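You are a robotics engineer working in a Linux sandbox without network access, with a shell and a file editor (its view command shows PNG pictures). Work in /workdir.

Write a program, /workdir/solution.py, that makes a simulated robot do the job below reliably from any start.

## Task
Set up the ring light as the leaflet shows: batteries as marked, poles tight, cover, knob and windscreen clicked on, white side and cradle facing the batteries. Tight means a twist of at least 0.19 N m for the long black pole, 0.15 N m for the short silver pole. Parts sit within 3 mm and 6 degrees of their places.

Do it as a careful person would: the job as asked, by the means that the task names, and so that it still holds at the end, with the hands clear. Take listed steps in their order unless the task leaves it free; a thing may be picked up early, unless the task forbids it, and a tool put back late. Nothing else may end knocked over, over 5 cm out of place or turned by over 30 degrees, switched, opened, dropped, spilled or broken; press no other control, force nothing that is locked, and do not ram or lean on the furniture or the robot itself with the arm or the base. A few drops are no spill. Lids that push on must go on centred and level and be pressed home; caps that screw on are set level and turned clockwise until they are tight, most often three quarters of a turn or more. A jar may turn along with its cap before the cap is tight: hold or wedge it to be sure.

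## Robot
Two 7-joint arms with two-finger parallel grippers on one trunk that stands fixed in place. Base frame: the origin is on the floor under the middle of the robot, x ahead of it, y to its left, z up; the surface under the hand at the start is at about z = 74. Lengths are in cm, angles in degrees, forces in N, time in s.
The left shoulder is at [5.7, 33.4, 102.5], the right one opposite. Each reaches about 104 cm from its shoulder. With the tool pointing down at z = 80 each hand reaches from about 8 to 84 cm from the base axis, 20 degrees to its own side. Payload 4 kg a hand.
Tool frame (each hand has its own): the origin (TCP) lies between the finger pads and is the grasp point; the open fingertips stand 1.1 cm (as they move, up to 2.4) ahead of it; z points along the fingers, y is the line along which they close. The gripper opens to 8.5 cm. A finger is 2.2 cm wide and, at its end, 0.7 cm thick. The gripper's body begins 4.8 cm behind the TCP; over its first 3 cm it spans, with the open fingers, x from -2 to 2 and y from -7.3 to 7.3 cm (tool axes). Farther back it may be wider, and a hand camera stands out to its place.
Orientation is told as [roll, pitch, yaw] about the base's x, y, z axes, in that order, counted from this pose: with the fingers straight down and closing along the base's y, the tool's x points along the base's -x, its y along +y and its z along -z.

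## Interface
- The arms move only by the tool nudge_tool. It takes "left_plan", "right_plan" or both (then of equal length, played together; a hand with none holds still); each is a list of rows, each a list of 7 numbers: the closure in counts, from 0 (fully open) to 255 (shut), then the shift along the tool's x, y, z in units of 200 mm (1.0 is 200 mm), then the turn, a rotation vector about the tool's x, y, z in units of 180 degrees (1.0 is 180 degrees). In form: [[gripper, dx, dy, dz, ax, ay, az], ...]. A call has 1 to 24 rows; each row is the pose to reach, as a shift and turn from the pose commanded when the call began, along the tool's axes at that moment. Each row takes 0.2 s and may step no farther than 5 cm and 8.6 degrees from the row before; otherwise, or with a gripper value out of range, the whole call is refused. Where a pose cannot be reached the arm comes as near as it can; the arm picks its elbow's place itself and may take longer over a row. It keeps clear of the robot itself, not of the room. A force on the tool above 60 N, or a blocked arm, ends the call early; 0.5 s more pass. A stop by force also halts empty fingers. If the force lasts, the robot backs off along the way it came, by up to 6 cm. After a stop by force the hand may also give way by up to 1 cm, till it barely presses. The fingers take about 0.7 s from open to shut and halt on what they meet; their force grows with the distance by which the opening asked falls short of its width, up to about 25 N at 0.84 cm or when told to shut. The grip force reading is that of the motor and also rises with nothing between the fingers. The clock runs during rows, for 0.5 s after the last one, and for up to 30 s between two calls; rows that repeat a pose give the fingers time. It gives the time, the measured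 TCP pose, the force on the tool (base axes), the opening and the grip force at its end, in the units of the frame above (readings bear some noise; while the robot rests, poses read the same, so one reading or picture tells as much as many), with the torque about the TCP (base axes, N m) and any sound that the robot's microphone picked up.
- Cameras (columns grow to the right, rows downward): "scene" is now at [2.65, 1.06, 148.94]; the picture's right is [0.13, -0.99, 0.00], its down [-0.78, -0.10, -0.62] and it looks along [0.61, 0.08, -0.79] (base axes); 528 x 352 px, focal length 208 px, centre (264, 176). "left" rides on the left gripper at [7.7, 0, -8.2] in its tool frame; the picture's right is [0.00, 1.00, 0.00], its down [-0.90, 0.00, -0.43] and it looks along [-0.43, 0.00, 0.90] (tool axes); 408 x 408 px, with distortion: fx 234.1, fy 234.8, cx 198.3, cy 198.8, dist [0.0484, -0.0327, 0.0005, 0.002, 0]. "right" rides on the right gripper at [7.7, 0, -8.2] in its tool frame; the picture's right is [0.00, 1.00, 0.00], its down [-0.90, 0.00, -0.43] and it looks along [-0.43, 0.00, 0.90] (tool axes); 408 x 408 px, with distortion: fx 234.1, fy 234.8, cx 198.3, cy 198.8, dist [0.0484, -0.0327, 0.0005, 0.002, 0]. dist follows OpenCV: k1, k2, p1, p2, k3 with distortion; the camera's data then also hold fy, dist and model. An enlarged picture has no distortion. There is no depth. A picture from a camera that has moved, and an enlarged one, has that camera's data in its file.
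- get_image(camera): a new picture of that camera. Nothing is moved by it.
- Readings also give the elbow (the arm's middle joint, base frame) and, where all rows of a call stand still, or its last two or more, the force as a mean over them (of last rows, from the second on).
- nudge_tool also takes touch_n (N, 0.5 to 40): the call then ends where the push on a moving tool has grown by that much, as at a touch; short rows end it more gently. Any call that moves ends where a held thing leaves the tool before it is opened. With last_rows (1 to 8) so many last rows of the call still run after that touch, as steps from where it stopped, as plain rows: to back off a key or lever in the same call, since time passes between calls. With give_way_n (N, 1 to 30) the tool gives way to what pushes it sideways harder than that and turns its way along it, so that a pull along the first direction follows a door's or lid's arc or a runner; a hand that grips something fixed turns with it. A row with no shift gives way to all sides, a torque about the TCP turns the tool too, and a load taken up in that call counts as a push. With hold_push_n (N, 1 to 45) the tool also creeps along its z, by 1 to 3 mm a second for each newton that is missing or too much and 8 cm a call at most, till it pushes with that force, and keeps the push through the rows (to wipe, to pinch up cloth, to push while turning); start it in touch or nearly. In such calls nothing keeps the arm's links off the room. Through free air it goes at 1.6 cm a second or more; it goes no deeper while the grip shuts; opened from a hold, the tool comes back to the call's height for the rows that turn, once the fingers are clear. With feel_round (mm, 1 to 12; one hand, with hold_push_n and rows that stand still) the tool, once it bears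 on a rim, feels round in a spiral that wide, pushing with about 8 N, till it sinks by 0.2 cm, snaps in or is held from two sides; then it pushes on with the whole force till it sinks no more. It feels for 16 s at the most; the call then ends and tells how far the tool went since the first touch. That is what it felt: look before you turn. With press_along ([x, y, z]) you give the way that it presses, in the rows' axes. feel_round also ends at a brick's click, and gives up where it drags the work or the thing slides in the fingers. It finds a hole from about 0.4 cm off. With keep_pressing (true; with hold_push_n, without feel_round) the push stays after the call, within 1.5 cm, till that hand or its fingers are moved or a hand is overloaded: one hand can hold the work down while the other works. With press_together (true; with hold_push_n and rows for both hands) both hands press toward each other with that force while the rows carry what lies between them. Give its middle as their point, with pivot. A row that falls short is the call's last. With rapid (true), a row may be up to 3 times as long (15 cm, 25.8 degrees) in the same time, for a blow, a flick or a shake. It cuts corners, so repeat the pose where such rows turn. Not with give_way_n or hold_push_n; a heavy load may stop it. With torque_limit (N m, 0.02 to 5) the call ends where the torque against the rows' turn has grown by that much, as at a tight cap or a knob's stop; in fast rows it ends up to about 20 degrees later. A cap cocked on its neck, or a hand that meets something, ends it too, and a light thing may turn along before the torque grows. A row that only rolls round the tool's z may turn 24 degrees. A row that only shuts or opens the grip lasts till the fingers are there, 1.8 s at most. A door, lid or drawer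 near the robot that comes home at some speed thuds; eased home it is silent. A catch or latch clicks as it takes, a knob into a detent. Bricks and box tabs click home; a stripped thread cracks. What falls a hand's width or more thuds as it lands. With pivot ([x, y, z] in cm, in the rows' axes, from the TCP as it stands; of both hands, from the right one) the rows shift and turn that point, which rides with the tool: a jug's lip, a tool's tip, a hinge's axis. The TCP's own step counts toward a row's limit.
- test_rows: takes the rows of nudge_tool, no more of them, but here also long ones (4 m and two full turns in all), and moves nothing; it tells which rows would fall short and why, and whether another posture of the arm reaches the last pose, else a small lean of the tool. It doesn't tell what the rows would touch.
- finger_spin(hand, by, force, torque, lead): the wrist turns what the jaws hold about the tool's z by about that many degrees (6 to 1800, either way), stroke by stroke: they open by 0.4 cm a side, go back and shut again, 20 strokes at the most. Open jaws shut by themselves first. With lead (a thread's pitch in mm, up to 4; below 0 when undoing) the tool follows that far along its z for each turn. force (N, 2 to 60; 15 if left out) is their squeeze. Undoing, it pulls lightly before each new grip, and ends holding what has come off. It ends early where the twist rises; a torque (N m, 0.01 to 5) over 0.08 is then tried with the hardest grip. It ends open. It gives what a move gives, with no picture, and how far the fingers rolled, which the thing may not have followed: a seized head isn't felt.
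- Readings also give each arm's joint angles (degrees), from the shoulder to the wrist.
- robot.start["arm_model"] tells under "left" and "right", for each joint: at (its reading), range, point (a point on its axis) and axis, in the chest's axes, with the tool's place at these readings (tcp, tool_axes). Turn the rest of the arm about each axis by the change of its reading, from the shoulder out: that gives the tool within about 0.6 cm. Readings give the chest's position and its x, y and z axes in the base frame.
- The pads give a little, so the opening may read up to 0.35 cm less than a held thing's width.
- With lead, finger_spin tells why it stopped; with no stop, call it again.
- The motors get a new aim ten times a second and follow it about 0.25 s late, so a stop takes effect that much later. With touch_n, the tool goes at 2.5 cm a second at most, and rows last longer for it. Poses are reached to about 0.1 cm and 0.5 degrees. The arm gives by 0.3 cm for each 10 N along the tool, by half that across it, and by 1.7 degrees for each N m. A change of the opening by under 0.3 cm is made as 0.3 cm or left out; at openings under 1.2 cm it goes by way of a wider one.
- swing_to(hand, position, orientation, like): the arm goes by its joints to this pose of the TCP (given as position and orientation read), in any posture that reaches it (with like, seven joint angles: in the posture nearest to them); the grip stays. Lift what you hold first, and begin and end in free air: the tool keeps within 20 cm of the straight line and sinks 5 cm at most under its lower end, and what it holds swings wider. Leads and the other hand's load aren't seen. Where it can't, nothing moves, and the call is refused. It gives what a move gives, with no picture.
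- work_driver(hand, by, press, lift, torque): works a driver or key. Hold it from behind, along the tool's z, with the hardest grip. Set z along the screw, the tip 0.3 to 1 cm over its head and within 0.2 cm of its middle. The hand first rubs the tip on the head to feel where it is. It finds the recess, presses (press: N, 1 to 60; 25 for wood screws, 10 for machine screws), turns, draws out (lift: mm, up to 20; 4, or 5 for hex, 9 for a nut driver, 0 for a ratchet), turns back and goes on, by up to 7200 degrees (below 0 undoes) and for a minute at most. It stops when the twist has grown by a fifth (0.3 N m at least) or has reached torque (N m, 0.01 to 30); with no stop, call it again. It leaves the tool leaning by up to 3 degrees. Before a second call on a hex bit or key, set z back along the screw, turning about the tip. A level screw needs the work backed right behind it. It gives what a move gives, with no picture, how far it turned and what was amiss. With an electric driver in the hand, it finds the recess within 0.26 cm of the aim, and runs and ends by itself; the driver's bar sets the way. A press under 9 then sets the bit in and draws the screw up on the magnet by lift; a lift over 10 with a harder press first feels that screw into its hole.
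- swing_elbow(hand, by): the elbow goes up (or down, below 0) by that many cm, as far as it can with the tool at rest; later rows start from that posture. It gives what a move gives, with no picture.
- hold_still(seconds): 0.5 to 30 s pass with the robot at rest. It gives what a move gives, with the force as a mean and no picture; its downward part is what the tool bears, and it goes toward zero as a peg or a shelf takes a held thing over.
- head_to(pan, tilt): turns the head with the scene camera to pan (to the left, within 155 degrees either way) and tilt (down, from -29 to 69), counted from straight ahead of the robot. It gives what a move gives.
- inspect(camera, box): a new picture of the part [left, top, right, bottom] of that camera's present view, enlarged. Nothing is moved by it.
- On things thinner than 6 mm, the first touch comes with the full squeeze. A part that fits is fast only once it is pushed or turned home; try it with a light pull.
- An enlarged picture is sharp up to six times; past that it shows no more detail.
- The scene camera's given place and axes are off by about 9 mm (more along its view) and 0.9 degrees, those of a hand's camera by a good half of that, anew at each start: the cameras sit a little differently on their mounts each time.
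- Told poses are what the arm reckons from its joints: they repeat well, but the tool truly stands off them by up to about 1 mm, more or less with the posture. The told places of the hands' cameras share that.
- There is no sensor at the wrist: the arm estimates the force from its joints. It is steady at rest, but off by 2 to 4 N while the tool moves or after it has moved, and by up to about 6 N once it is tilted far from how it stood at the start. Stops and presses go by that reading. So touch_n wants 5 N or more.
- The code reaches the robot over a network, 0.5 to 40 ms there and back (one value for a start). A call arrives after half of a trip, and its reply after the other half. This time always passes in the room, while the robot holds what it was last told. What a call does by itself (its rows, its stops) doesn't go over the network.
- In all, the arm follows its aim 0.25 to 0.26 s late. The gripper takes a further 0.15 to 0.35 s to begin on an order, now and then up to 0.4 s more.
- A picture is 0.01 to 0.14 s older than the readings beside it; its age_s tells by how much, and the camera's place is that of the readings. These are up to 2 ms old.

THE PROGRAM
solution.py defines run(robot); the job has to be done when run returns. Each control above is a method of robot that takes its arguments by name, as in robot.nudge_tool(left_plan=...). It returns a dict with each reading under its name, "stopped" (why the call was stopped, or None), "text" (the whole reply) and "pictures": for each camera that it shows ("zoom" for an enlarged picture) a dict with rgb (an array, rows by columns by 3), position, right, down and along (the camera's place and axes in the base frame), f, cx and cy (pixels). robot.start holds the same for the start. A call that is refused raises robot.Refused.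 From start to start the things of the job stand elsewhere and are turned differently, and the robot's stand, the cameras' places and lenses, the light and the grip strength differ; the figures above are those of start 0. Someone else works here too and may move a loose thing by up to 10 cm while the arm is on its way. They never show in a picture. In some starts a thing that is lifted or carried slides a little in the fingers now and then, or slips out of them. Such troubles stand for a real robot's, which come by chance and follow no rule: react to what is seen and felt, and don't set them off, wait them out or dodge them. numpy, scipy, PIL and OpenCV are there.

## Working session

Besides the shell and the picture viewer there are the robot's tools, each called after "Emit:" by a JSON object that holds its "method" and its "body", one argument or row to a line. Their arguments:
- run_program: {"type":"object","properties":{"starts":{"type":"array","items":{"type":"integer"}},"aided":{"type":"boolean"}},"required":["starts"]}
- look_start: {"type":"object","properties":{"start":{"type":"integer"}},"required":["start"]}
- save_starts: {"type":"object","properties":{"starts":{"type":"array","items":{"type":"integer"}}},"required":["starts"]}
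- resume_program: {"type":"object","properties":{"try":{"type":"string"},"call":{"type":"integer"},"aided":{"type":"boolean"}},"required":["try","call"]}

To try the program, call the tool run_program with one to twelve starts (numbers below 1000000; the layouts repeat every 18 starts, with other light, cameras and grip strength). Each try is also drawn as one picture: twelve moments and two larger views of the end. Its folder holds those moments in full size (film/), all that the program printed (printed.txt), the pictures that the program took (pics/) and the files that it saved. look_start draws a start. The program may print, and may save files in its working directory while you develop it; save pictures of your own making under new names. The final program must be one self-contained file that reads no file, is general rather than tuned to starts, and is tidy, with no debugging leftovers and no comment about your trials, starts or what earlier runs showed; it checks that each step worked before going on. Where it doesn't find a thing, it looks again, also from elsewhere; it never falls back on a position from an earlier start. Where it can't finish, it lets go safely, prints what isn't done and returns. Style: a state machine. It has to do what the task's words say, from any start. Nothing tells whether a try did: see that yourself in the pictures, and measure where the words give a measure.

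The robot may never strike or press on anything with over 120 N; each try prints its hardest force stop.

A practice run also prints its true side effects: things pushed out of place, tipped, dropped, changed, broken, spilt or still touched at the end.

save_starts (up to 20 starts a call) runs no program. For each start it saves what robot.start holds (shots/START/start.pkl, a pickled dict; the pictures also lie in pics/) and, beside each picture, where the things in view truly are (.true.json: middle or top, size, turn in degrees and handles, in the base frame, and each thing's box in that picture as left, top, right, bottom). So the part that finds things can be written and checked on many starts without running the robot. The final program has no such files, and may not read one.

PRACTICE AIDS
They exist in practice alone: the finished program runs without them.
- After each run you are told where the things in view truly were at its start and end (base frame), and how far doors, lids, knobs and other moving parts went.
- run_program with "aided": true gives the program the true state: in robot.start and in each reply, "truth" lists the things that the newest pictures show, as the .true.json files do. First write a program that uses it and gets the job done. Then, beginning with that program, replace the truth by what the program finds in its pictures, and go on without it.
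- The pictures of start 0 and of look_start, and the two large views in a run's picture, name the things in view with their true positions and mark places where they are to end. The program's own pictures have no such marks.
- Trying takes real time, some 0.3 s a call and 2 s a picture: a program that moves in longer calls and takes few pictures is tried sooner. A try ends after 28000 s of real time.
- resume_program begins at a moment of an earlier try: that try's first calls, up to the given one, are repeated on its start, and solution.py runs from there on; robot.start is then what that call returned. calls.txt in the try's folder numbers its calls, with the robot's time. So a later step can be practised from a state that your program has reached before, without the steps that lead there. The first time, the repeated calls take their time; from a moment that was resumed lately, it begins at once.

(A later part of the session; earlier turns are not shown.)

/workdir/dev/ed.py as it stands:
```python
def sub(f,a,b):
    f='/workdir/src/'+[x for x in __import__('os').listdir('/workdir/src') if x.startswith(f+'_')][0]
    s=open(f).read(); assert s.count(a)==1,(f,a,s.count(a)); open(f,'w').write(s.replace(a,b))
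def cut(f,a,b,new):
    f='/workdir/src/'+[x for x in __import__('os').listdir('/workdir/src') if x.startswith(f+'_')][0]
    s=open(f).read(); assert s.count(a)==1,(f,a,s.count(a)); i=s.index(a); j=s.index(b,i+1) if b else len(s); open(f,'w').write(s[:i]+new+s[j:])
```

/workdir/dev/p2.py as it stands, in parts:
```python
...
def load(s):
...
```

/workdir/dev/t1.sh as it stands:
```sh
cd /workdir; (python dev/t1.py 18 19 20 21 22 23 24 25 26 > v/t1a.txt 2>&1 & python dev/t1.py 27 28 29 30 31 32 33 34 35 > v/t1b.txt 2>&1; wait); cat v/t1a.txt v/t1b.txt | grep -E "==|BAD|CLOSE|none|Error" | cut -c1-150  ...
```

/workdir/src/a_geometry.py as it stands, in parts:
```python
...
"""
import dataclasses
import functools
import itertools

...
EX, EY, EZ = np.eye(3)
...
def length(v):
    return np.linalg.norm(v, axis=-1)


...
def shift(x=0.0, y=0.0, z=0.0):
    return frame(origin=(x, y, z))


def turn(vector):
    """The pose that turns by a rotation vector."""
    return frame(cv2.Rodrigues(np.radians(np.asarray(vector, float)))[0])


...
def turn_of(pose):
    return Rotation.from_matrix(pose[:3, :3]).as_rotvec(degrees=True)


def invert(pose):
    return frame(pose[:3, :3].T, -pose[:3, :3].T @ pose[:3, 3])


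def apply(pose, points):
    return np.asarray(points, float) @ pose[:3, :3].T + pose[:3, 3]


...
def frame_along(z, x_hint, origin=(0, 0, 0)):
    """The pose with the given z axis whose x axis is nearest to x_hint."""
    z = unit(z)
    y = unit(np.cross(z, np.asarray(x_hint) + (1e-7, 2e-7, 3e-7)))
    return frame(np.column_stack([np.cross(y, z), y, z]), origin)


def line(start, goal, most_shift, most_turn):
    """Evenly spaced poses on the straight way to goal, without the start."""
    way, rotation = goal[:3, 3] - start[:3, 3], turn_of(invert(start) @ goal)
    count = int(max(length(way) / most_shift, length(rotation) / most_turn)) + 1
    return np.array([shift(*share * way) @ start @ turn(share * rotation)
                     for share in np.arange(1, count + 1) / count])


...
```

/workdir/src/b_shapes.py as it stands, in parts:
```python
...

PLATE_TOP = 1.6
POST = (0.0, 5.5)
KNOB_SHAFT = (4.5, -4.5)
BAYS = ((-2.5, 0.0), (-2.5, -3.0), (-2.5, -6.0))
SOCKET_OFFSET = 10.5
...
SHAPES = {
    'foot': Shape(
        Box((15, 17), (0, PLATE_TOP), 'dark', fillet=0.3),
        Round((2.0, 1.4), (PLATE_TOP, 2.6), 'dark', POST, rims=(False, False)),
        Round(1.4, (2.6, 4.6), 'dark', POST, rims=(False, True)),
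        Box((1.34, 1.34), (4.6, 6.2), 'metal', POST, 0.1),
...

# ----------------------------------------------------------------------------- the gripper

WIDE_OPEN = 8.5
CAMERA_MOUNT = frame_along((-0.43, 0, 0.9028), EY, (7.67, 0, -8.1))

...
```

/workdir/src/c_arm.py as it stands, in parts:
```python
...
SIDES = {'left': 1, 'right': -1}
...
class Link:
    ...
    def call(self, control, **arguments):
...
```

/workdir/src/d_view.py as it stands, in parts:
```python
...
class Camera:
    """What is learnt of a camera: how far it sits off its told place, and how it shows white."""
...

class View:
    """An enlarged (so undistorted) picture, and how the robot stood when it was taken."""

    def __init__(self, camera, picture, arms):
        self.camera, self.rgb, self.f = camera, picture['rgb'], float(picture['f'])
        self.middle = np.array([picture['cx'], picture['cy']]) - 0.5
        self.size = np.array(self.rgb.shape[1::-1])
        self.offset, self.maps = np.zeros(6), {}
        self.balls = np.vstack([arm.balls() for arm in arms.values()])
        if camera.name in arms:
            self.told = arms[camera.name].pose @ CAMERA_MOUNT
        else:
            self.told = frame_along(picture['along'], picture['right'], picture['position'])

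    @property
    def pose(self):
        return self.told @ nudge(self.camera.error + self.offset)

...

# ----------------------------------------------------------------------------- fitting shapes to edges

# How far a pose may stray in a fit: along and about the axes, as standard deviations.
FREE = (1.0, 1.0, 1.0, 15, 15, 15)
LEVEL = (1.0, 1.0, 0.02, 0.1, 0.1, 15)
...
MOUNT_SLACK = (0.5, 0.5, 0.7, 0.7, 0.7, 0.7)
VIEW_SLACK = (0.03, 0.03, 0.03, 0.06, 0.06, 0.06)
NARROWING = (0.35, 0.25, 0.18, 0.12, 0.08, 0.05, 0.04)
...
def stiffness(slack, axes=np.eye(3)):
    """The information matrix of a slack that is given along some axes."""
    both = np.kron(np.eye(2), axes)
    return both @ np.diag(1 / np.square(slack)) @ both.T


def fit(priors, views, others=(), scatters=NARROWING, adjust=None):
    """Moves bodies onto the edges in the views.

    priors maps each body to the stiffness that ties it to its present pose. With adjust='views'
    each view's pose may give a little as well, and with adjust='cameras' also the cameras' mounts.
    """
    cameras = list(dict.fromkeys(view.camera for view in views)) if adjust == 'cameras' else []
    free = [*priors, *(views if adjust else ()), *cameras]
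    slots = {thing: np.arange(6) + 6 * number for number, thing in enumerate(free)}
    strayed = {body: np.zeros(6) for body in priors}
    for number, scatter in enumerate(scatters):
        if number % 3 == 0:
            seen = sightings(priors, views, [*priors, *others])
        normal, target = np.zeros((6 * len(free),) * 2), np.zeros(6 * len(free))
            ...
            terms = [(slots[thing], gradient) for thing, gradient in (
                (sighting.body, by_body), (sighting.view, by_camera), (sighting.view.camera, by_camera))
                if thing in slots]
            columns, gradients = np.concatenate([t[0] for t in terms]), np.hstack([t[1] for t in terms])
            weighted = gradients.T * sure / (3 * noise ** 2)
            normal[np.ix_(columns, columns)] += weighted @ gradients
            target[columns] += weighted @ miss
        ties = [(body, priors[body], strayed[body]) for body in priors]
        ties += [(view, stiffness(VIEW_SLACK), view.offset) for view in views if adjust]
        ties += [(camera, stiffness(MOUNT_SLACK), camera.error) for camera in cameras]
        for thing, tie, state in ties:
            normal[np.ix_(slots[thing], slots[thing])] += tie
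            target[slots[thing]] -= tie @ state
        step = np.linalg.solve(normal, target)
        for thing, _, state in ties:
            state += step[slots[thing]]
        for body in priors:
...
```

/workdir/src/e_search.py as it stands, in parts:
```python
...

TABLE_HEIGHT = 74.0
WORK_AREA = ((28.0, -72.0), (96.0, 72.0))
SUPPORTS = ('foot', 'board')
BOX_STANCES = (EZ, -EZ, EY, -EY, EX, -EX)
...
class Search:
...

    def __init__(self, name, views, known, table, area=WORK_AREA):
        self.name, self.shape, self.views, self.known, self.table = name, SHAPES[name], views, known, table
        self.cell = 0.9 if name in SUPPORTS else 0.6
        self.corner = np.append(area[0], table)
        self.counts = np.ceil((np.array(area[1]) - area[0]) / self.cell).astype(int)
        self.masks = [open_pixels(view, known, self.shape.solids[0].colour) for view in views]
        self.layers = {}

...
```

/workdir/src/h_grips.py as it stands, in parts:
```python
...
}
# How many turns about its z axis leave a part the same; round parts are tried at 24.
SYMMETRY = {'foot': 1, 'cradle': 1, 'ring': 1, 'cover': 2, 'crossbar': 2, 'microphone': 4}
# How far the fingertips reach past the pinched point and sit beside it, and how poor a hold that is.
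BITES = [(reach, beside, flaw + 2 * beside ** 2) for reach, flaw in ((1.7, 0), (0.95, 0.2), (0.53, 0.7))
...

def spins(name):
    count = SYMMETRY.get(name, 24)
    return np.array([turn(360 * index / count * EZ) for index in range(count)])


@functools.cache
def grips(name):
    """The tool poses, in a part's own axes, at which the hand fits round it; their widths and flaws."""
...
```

View /workdir/v/a.png

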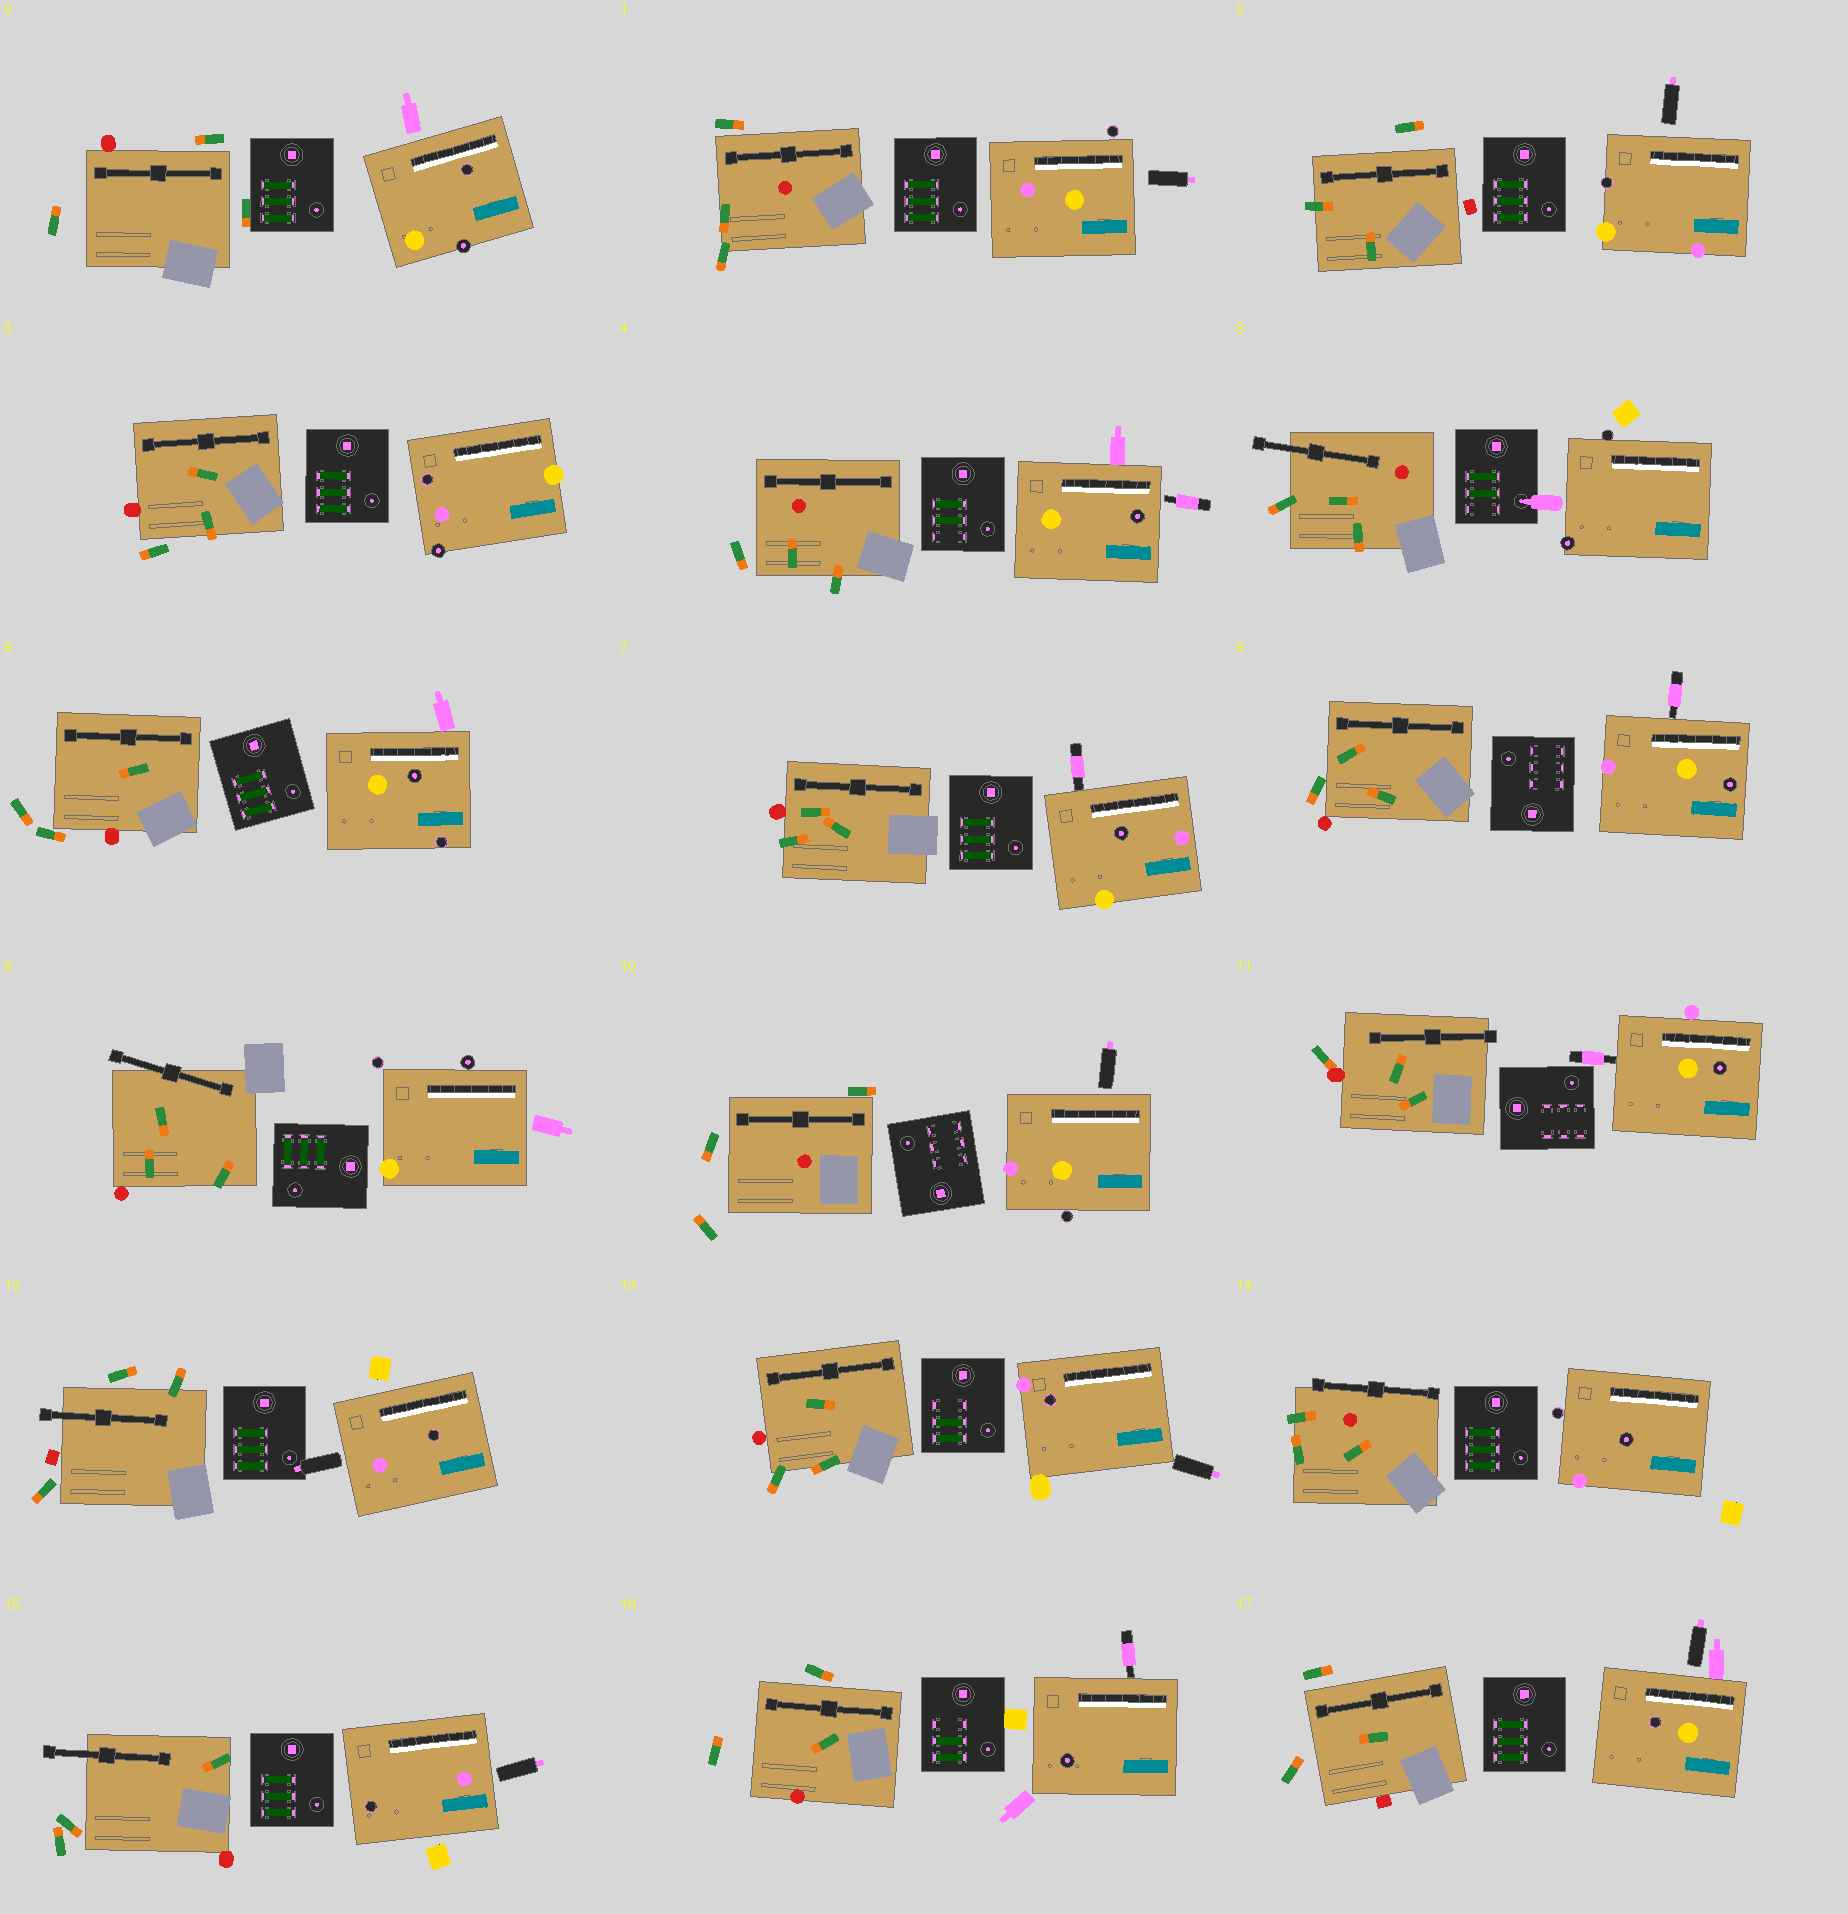

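```bash
cd /workdir && python - <<'EOF'
exec(open('dev/ed.py').read())
sub('a','import dataclasses\nimport functools','import dataclasses\nimport enum\nimport functools')
sub('a','''def line(start, goal,''','''def apart(a, b, point=(0, 0, 0)):
    """How far two poses differ: the distance at a point of theirs, and the angle."""
    return length(apply(a, point) - apply(b, point)), length(turn_of(invert(a) @ b))


def line(start, goal,''')
sub('b','''

# ----------------------------------------------------------------------------- the gripper
''','''# How many turns about its z axis leave a thing the same; the others are round.
SYMMETRY = {'foot': 1, 'cradle': 1, 'ring': 1, 'board': 2, 'cover': 2, 'crossbar': 2, 'microphone': 4}


@functools.cache
def spins(name):
    count = SYMMETRY.get(name, 24)
    return np.array([turn(360 * index / count * EZ) for index in range(count)])


def respun(name, pose, like):
    """Of the poses in which a thing looks the same, the one nearest to another."""
    if name not in SYMMETRY:
        return frame_along(pose[:3, 2], like[:3, 0], pose[:3, 3])
    return max(pose @ spins(name), key=lambda option: option[:3, 0] @ like[:3, 0])


@dataclasses.dataclass(frozen=True, eq=False)
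class Step:
    """One part's step on the leaflet."""
    name: str
    seat: np.ndarray  # the part's pose in the foot's axes
    depth: float  # how far it slides into or onto its seat
    parent: str = 'foot'
    click: float = 0.0  # the push that clicks it home, in N
    twist: float = 0.0  # the twist at which it is tight, in N m


STEPS = (
    *[Step('battery', shift(*bay, 2.33) @ turn(90 * EY) @ shift(z=-2.5), 1.2, click=13) for bay in BAYS],
    Step('cover', shift(*BAYS[1], PLATE_TOP), 1.5, click=27),
    Step('knob', shift(*KNOB_SHAFT, 1.9), 1.2, click=27),
    Step('crossbar', shift(*POST, 4.6), 3.0),
    Step('black pole', shift(*POST, 6.2), 1.4, twist=0.19),
    Step('silver pole', shift(*POST, 13.25), 1.4, 'black pole', twist=0.15),
    Step('cradle', shift(-SOCKET_OFFSET, POST[1], 5.0), 2.0, 'crossbar'),
    Step('microphone', shift(SOCKET_OFFSET, POST[1], 5.0), 2.0, 'crossbar'),
    Step('windscreen', shift(SOCKET_OFFSET, POST[1], 11.2), 2.2, 'microphone', click=11),
    Step('ring', shift(*POST, 18.3), 2.0, 'silver pole'),
)


# ----------------------------------------------------------------------------- the gripper
''')
cut('h','# How many turns about its z axis','# How far the fingertips','')
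cut('h','def spins(name):','@functools.cache\ndef grips','')
sub('d','''        if camera.name in arms:
            self.told = arms[camera.name].pose @ CAMERA_MOUNT
        else:
            self.told = frame_along(picture['along'], picture['right'], picture['position'])
''','''        self.told = told_pose(camera.name, picture, arms)
''')
sub('d','''class View:
''','''def told_pose(name, picture, arms):
    """A camera's pose as the robot tells it, with z along its view and x to the picture's right."""
    if name in arms:
        return arms[name].pose @ CAMERA_MOUNT
    return frame_along(picture['along'], picture['right'], picture['position'])


class View:
''')
sub('d','''

# ----------------------------------------------------------------------------- fitting shapes to edges
''','''

class Eyes:
    """Takes enlarged pictures with the head's and the hands' cameras."""

    def __init__(self, link, arms):
        self.link, self.arms, self.lenses = link, arms, link.robot.start['pictures']
        self.cameras = {name: Camera(name) for name in ('scene', *arms)}
        eye, along = (np.array(self.lenses['scene'][key]) for key in ('position', 'along'))
        self.gaze = eye + along * (TABLE_HEIGHT - eye[2]) / along[2]

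    def shoot(self, name, box):
        reply = self.link.call('inspect', camera=name, box=[int(round(value)) for value in box])
        return View(self.cameras[name], reply['pictures']['zoom'], self.arms)

    def wide(self, name):
        return self.shoot(name, (0, 0, *self.lenses[name]['rgb'].shape[1::-1]))

    def zoomed(self, point, radius, names=None):
        """Views of a ball, one from each camera that faces it."""
        views = []
        for name in names or self.cameras:
            lens = self.lenses[name]
            local = apply(invert(told_pose(name, lens, self.arms)), point)
            size, scale = np.array(lens['rgb'].shape[1::-1]), lens['f'] / max(local[2], 0.1)
            pixel = local[:2] * scale + (lens['cx'], lens['cy'])
            if np.all(np.abs(pixel - size / 2) < 0.55 * size):
                half = size * np.clip(radius * scale / size[1], 1 / 12, 1 / 2)
                middle = np.clip(pixel, half, size - half)
                views.append(self.shoot(name, (*middle - half, *middle + half)))
        return views

    def overview(self):
        """The head's views of the left and right half of the work."""
        return [view for side in SIDES.values()
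                for view in self.zoomed((60, self.gaze[1] + 24 * side, TABLE_HEIGHT + 2), 23, ['scene'])]


# ----------------------------------------------------------------------------- fitting shapes to edges
''')
sub('e','TABLE_HEIGHT = 74.0\n','')
sub('b','PLATE_TOP = 1.6\n','TABLE_HEIGHT = 74.0\nPLATE_TOP = 1.6\n')
sub('e','''    def __init__(self, name, views, known, table, area=WORK_AREA):
        self.name, self.shape, self.views, self.known, self.table = name, SHAPES[name], views, known, table
''','''    def __init__(self, name, views, known, area=WORK_AREA):
        self.name, self.shape, self.views, self.known = name, SHAPES[name], views, known
''')
s=open('src/e_search.py').read().replace('self.table','TABLE_HEIGHT'); open('src/e_search.py','w').write(s)
sub('d','''def fit(priors, views, others=(), scatters=NARROWING, adjust=None):
    """Moves bodies onto the edges in the views.

    priors maps each body to the stiffness that ties it to its present pose. With adjust='views'
    each view's pose may give a little as well, and with adjust='cameras' also the cameras' mounts.
    """''','''def fit(priors, views, others=(), scatters=NARROWING, adjust=None):
    """Moves bodies onto the edges in the views.

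    priors maps each body to the stiffness that ties it to its present pose. With adjust='views'
    each view's pose is fitted as well, and with adjust='cameras' mainly the cameras' mounts.
    """''')
sub('d','VIEW_SLACK = (0.03, 0.03, 0.03, 0.06, 0.06, 0.06)',"VIEW_SLACK = {'cameras': (0.03, 0.03, 0.03, 0.06, 0.06, 0.06), 'views': (0.08, 0.08, 0.08, 0.15, 0.15, 0.15)}")
sub('d','stiffness(VIEW_SLACK)','stiffness(VIEW_SLACK[adjust])')
s=open('dev/t1.py').read().replace(',74.0)',')'); open('dev/t1.py','w').write(s)
EOF
python - <<'EOF'
import pickle,glob
d=pickle.load(open(glob.glob('/workdir/runs/01[678]_start23/shots.pkl')[0],'rb'))
print(d['start'].keys()); print({k:(v['rgb'].shape,[x for x in v]) for k,v in d['start']['pictures'].items()})
print([(c['cam'],c['tag'],c['rgb'].shape,round(c['f'])) for c in d['shots']])
EOF
df -h /workdir | tail -1; du -sh runs
```

```text
dict_keys(['stopped', 'text', 't', 'left_position', 'left_orientation', 'left_contact_force', 'left_ft_torque', 'left_opening', 'left_grasp_force', 'left_joint angles', 'left_elbow', 'right_position', 'right_orientation', 'right_contact_force', 'right_ft_torque', 'right_opening', 'right_grasp_force', 'right_joint angles', 'right_elbow', 'chest position', 'chest axes', 'head pan, tilt', 'pictures', 'arm_model'])
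{'scene': ((352, 528, 3), ['position', 'right', 'down', 'along', 'f', 'cx', 'cy', 'age_s', 'rgb']), 'right': ((408, 408, 3), ['position', 'right', 'down', 'along', 'f', 'cx', 'cy', 'fy', 'dist', 'model', 'age_s', 'rgb']), 'left': ((408, 408, 3), ['position', 'right', 'down', 'along', 'f', 'cx', 'cy', 'fy', 'dist', 'model', 'age_s', 'rgb'])}
[('left', 'survey', (408, 408, 3), 233), ('right', 'survey', (408, 408, 3), 233), ('left', 'survey', (408, 408, 3), 233), ('left', 'survey', (408, 408, 3), 233), ('left', 'survey', (408, 408, 3), 233), ('left', 'survey', (408, 408, 3), 233), ('left', 'survey', (408, 408, 3), 233), ('right', 'survey', (408, 408, 3), 233), ('right', 'survey', (408, 408, 3), 233), ('right', 'survey', (408, 408, 3), 233), ('right', 'survey', (408, 408, 3), 233), ('right', 'survey', (408, 408, 3), 233), ('scene', 'survey', (352, 528, 3), 692), ('scene', 'survey', (352, 528, 3), 726), ('scene', 'ring light foot', (352, 528, 3), 1395), ('left', 'ring light foot', (408, 408, 3), 950), ('right', 'ring light foot', (408, 408, 3), 1276), ('scene', 'microphone', (352, 528, 3), 1411), ('left', 'microphone', (408, 408, 3), 1408), ('right', 'microphone', (408, 408, 3), 1408), ('scene', 'dimmer knob', (352, 528, 3), 1419), ('left', 'dimmer knob', (408, 408, 3), 1420), ('right', 'dimmer knob', (408, 408, 3), 1410), ('scene', 'short silver pole', (352, 528, 3), 1411), ('left', 'short silver pole', (408, 408, 3), 1406), ('right', 'short silver pole', (408, 408, 3), 1408), ('left', 'pads', (408, 408, 3), 438), ('right', 'pads', (408, 408, 3), 438)]
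/dev/vda        252G  2.2G   79G   3% /
779M	runs
```

```bash
cd /workdir && grep -n "finger_spin" dev/e*.py | cut -c1-260; grep -h "spin" runs/01[1-5]_start3/log.txt | cut -c1-330; grep -h -i "touch\|press" runs/009_start3/log.txt runs/010_start3/log.txt | cut -c1-150,250-300 | head -50
```

```text
dev/e3.py:15:        b.last=robot.finger_spin(hand=R,by=720,force=40,torque=.25,lead=1.25); b.rep(R,'spin'); log(b.last['text'].split('head pan')[1]); see('spun',82); b.truth('black','foot')
dev/e4.py:9:    b.last=robot.finger_spin(hand=R,by=1500,force=15,torque=.25,lead=1.25); b.rep(R,'spin'); b.truth('pole','foot')
dev/e7.py:6:        b.last=robot.finger_spin(hand=R,by=360,force=15,torque=tq,lead=1.25); b.rep(R,'spin%.2f'%tq); log('   ',b.last['text'].split('strokes')[1][3:].strip()); tr()
spin      t=342.5 [68.9  -2.98 86.79] [ 0.1 -0.7 89.7] F [ 0.3 -1.   0.1] M [-0.02  0.03 -0.03] w 3.6 0.2 q7 -113  {'fingers rolled': 720.0, 'strokes': 5}
spin      t=370.6 [69.02 -3.07 86.79] [ -0.8   0.6 134.8] F [ 1.1 -0.6 -0.1] M [0.09 0.23 0.08] w 3.6 0.0 q7 -69 the twist at the wrist rose to the torque asked for {'fingers rolled': 181.0, 'strokes': 3}
spin      t=457.1 [69.03 -3.03 90.59] [ 0.6 -0.1 49.9] F [ 0.2 -1.5  0.4] M [ 0.03  0.01 -0.07] w 3.88 0.1 q7 -153  {'fingers rolled': 920.0, 'strokes': 6}
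spin0.05  t=483.5 [69.01 -3.02 90.53] [  0.   -0.7 153.4] F [ 1.9 -2.7  0. ] M [ 0.2   0.41 -0.06] w 3.84 0.1 q7 -51 {'fingers rolled': 119.0, 'strokes': 3} the twist at the wrist rose to the torque asked for
spin0.12  t=495.2 [69.01 -3.02 90.53] [  0.   -0.7 148.2] F [ 0.9 -1.7 -0.4] M [0.16 0.19 0.12] w 3.72 0.0 q7 -56 {'fingers rolled': 2.0, 'strokes': 2} the twist at the wrist rose to the torque asked for
spin0.20  t=507.4 [69.   -3.02 90.54] [  0.   -0.7 141.7] F [ 2.4 -0.9  0.7] M [ 0.05  0.32 -0.07] w 3.72 0.0 q7 -63 {'fingers rolled': 1.0, 'strokes': 2} the twist at the wrist rose to the torque asked for
spin0.30  t=519.4 [68.99 -3.   90.55] [  0.   -0.7 131.1] F [ 1.7 -1.1  0. ] M [ 0.03  0.42 -0.03] w 3.72 0.0 q7 -73 {'fingers rolled': 2.0, 'strokes': 2} the twist at the wrist rose to the torque asked for
spin0.40  t=531.2 [68.97 -2.96 90.54] [  0.   -0.8 124. ] F [ 1.2 -2.5  0.4] M [0.27 0.44 0.06] w 3.64 0.1 q7 -80 {'fingers rolled': 2.0, 'strokes': 2} the twist at the wrist rose to the torque asked for
spin0.55  t=542.7 [68.97 -2.94 90.56] [ -0.1  -0.7 120. ] F [ 1.2 -1.7  0.8] M [0.05 0.23 0.03] w 3.72 0.1 q7 -84 {'fingers rolled': 1.0, 'strokes': 2} the twist at the wrist rose to the torque asked for
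spin0.80  t=577.9 [68.01 -1.53 90.58] [  0.1  -1.3 127.1] F [0.6 0.3 0.8] M [-0.08  0.26  0.  ] w 0.0 33.4 q7 -78 {'fingers rolled': 189.0, 'strokes': 2} the grip shut on nothing
spin1.20  t=579.9 [67.99 -1.53 90.56] [  0.1  -1.3 127.1] F [0.7 0.1 0.8] M [-0.08  0.24 -0.02] w 0.0 34.4 q7 -78 {'fingers rolled': 0.0, 'strokes': 0} the jaws are shut, and hold nothing
touch     t=48.9 [63.53 -0.48 78.41] [-0.3  0.  89.8] F [ 2.5 -0.2 -4.5] M [0.21 0.25 0.35] w 1.4 41.5 q7 47 stopped in row 1 (left hand): the force olong as th {"left joints allow a turn about the too
press5    t=51.0 [63.51 -0.47 78.2 ] [-0.4  0.  89.8] F [-0.9  2.8  5.1] M [0.11 0.28 0.28] w 1.4 41.9 q7 46  {"left joints allow a turn about the too
press8    t=53.1 [63.51 -0.47 78.19] [-0.4  0.1 89.8] F [-2.   3.6  7.7] M [0.08 0.3  0.24] w 1.4 41.9 q7 47  {"left joints allow a turn about the too
press12   t=55.2 [63.51 -0.47 78.17] [-0.6  0.2 89.8] F [-2.   4.2 11.4] M [0.05 0.29 0.2 ] w 1.4 41.6 q7 46  {"left joints allow a turn about the too
press16   t=57.3 [63.51 -0.47 78.17] [-0.6  0.2 89.8] F [-3.7  5.4 15.7] M [0.05 0.33 0.21] w 1.4 42.0 q7 46  {"left joints allow a turn about the too
press22   t=59.4 [63.53 -0.49 78.12] [-0.5  0.2 89.7] F [-6.1  6.2 21. ] M [0.25 0.31 0.2 ] w 1.4 42.2 q7 47  {"left joints allow a turn about the too
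touch     t=77.9 [60.46 -0.48 77.99] [  0.   -0.2 -90. ] F [0.7 1.3 2.9] M [0.02 0.14 0.36] w 0.0 31.8 q7 -116  {"left joints allow a turn about the t
press20   t=80.0 [60.46 -0.49 77.98] [  0.2  -0.1 -90. ] F [-5.8  5.4 20. ] M [0.16 0.3  0.36] w 0.0 32.3 q7 -117  {"left joints allow a turn about th
press20   t=83.5 [60.46 -0.49 77.98] [  0.2  -0.1 -89.9] F [-5.7  5.4 19.9] M [0.16 0.3  0.38] w 0.0 32.1 q7 -117  {"left joints allow a turn about th
touch     t=104.3 [57.55 -0.43 78.05] [  0.2  -0.1 -90. ] F [0.9 1.3 0.5] M [-0.03  0.07 -0.04] w 0.0 33.4 q7 -117  {"left joints allow a turn about t
touch     t=48.8 [63.52 -0.52 78.44] [ 0.1  0.1 90.2] F [ 1.1  0.3 -3.9] M [0.2  0.06 0.15] w 1.4 41.8 q7 47 row 1 (left hand): the force on the tool )': "the force on the tool changed by as much as wa
press8    t=50.9 [63.53 -0.53 78.21] [-0.2  0.1 90.2] F [-0.6  3.7  8. ] M [0.2  0.28 0.2 ] w 1.4 42.2 q7 47  {'heard': 'snap'}
press8    t=58.3 [63.5  -0.51 78.21] [-0.2  0.  90.2] F [0.2 2.3 7.8] M [0.27 0.12 0.16] w 1.4 41.5 q7 47  
touch     t=79.4 [57.5  -0.86 79.47] [ -0.2   0.  -89.7] F [1.  2.  1.1] M [0.02 0.25 0.1 ] w 1.36 41.4 q7 -117 row 1 (left hand): the force on the toand)': "the force on the tool changed by as much as
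press8    t=81.5 [57.49 -0.85 79.45] [  0.   -0.3 -89.7] F [0.4 3.3 7.9] M [-0.04  0.33  0.08] w 1.36 41.5 q7 -116  
touch     t=112.9 [60.77 -0.45 78.01] [  0.    0.2 -89.7] F [1.1 2.1 0.9] M [-0.14  0.17  0.38] w 0.0 33.6 q7 -114  
press8    t=115.0 [60.79 -0.45 77.98] [  0.1   0.1 -89.7] F [-1.7  3.5  7. ] M [-0.08  0.16  0.39] w 0.0 32.0 q7 -114  
touch     t=140.8 [60.49 -0.49 80.24] [   0.1    0.2 -179.9] F [-0.1  1.9  1.8] M [-0.17  0.03  0.14] w 1.2 41.4 q7 -34 row 1 (left hand): the force o (left hand)': "the force on the tool changed by as
press4    t=142.9 [60.47 -0.5  80.24] [   0.1    0.3 -179.9] F [1.1 2.  3.7] M [-0.16  0.    0.11] w 1.2 41.3 q7 -34  
press8    t=145.1 [60.48 -0.52 80.23] [   0.1    0.3 -179.9] F [-0.1  2.6  7.1] M [-0.09  0.    0.13] w 1.2 42.0 q7 -34  
press12   t=147.2 [60.51 -0.54 80.22] [   0.2    0.3 -179.9] F [-1.6  2.8 12.5] M [-0.06  0.07  0.13] w 1.2 41.7 q7 -34  
press16   t=149.2 [60.54 -0.53 80.23] [   0.2    0.3 -179.9] F [-2.5  3.5 15.2] M [-0.06  0.1   0.13] w 1.2 41.5 q7 -34  
press22   t=151.4 [60.54 -0.5  80.14] [   0.2    0.2 -179.9] F [-4.9  7.1 22.4] M [-0.03  0.42  0.1 ] w 1.2 41.5 q7 -34  {'heard': 'snap'}
touch     t=179.1 [58.97 -7.5  78.8 ] [  0.    0.2 179.9] F [0.8 0.7 1.3] M [0.07 0.2  0.19] w 2.37 42.1 q7 -40 row 1 (left hand): the force on the toand)': "the force on the tool changed by as much as
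press4    t=181.2 [58.98 -7.53 78.79] [  0.1   0.3 179.9] F [1.1 1.  3.3] M [0.06 0.2  0.18] w 2.37 41.5 q7 -40  
press8    t=183.3 [58.99 -7.54 78.78] [  0.1   0.3 179.9] F [-0.9  2.8  8.7] M [0.09 0.2  0.19] w 2.37 41.7 q7 -40  
press12   t=185.4 [58.99 -7.54 78.77] [  0.1   0.3 179.9] F [-2.   3.7 11.5] M [0.1  0.2  0.19] w 2.37 42.1 q7 -40  
press16   t=187.5 [58.99 -7.54 78.75] [  0.1   0.4 179.9] F [-3.6  4.7 15.6] M [0.16 0.21 0.2 ] w 2.37 42.0 q7 -40  
press22   t=189.6 [59.   -7.49 78.67] [  0.1   0.2 179.9] F [-7.5  7.2 23.4] M [0.28 0.34 0.24] w 2.37 41.9 q7 -40  {'heard': 'snap'}
touch     t=221.8 [68.97 -2.95 81.16] [  0.2   0.1 -90. ] F [3.2 1.9 2.5] M [0.19 0.29 0.34] w 2.8 41.6 q7 -118  
press4    t=223.9 [68.98 -2.95 81.16] [  0.1   0.1 -90. ] F [1.2 2.7 4.7] M [0.22 0.3  0.34] w 2.8 42.0 q7 -118  
press8    t=226.0 [68.98 -2.95 81.16] [  0.2   0.1 -90. ] F [0.4 3.4 7.8] M [0.24 0.35 0.33] w 2.8 42.3 q7 -118  
press16   t=228.1 [68.97 -2.95 81.16] [  0.4   0.1 -90. ] F [-0.2  4.5 15.5] M [0.33 0.46 0.34] w 2.8 42.2 q7 -118  
```

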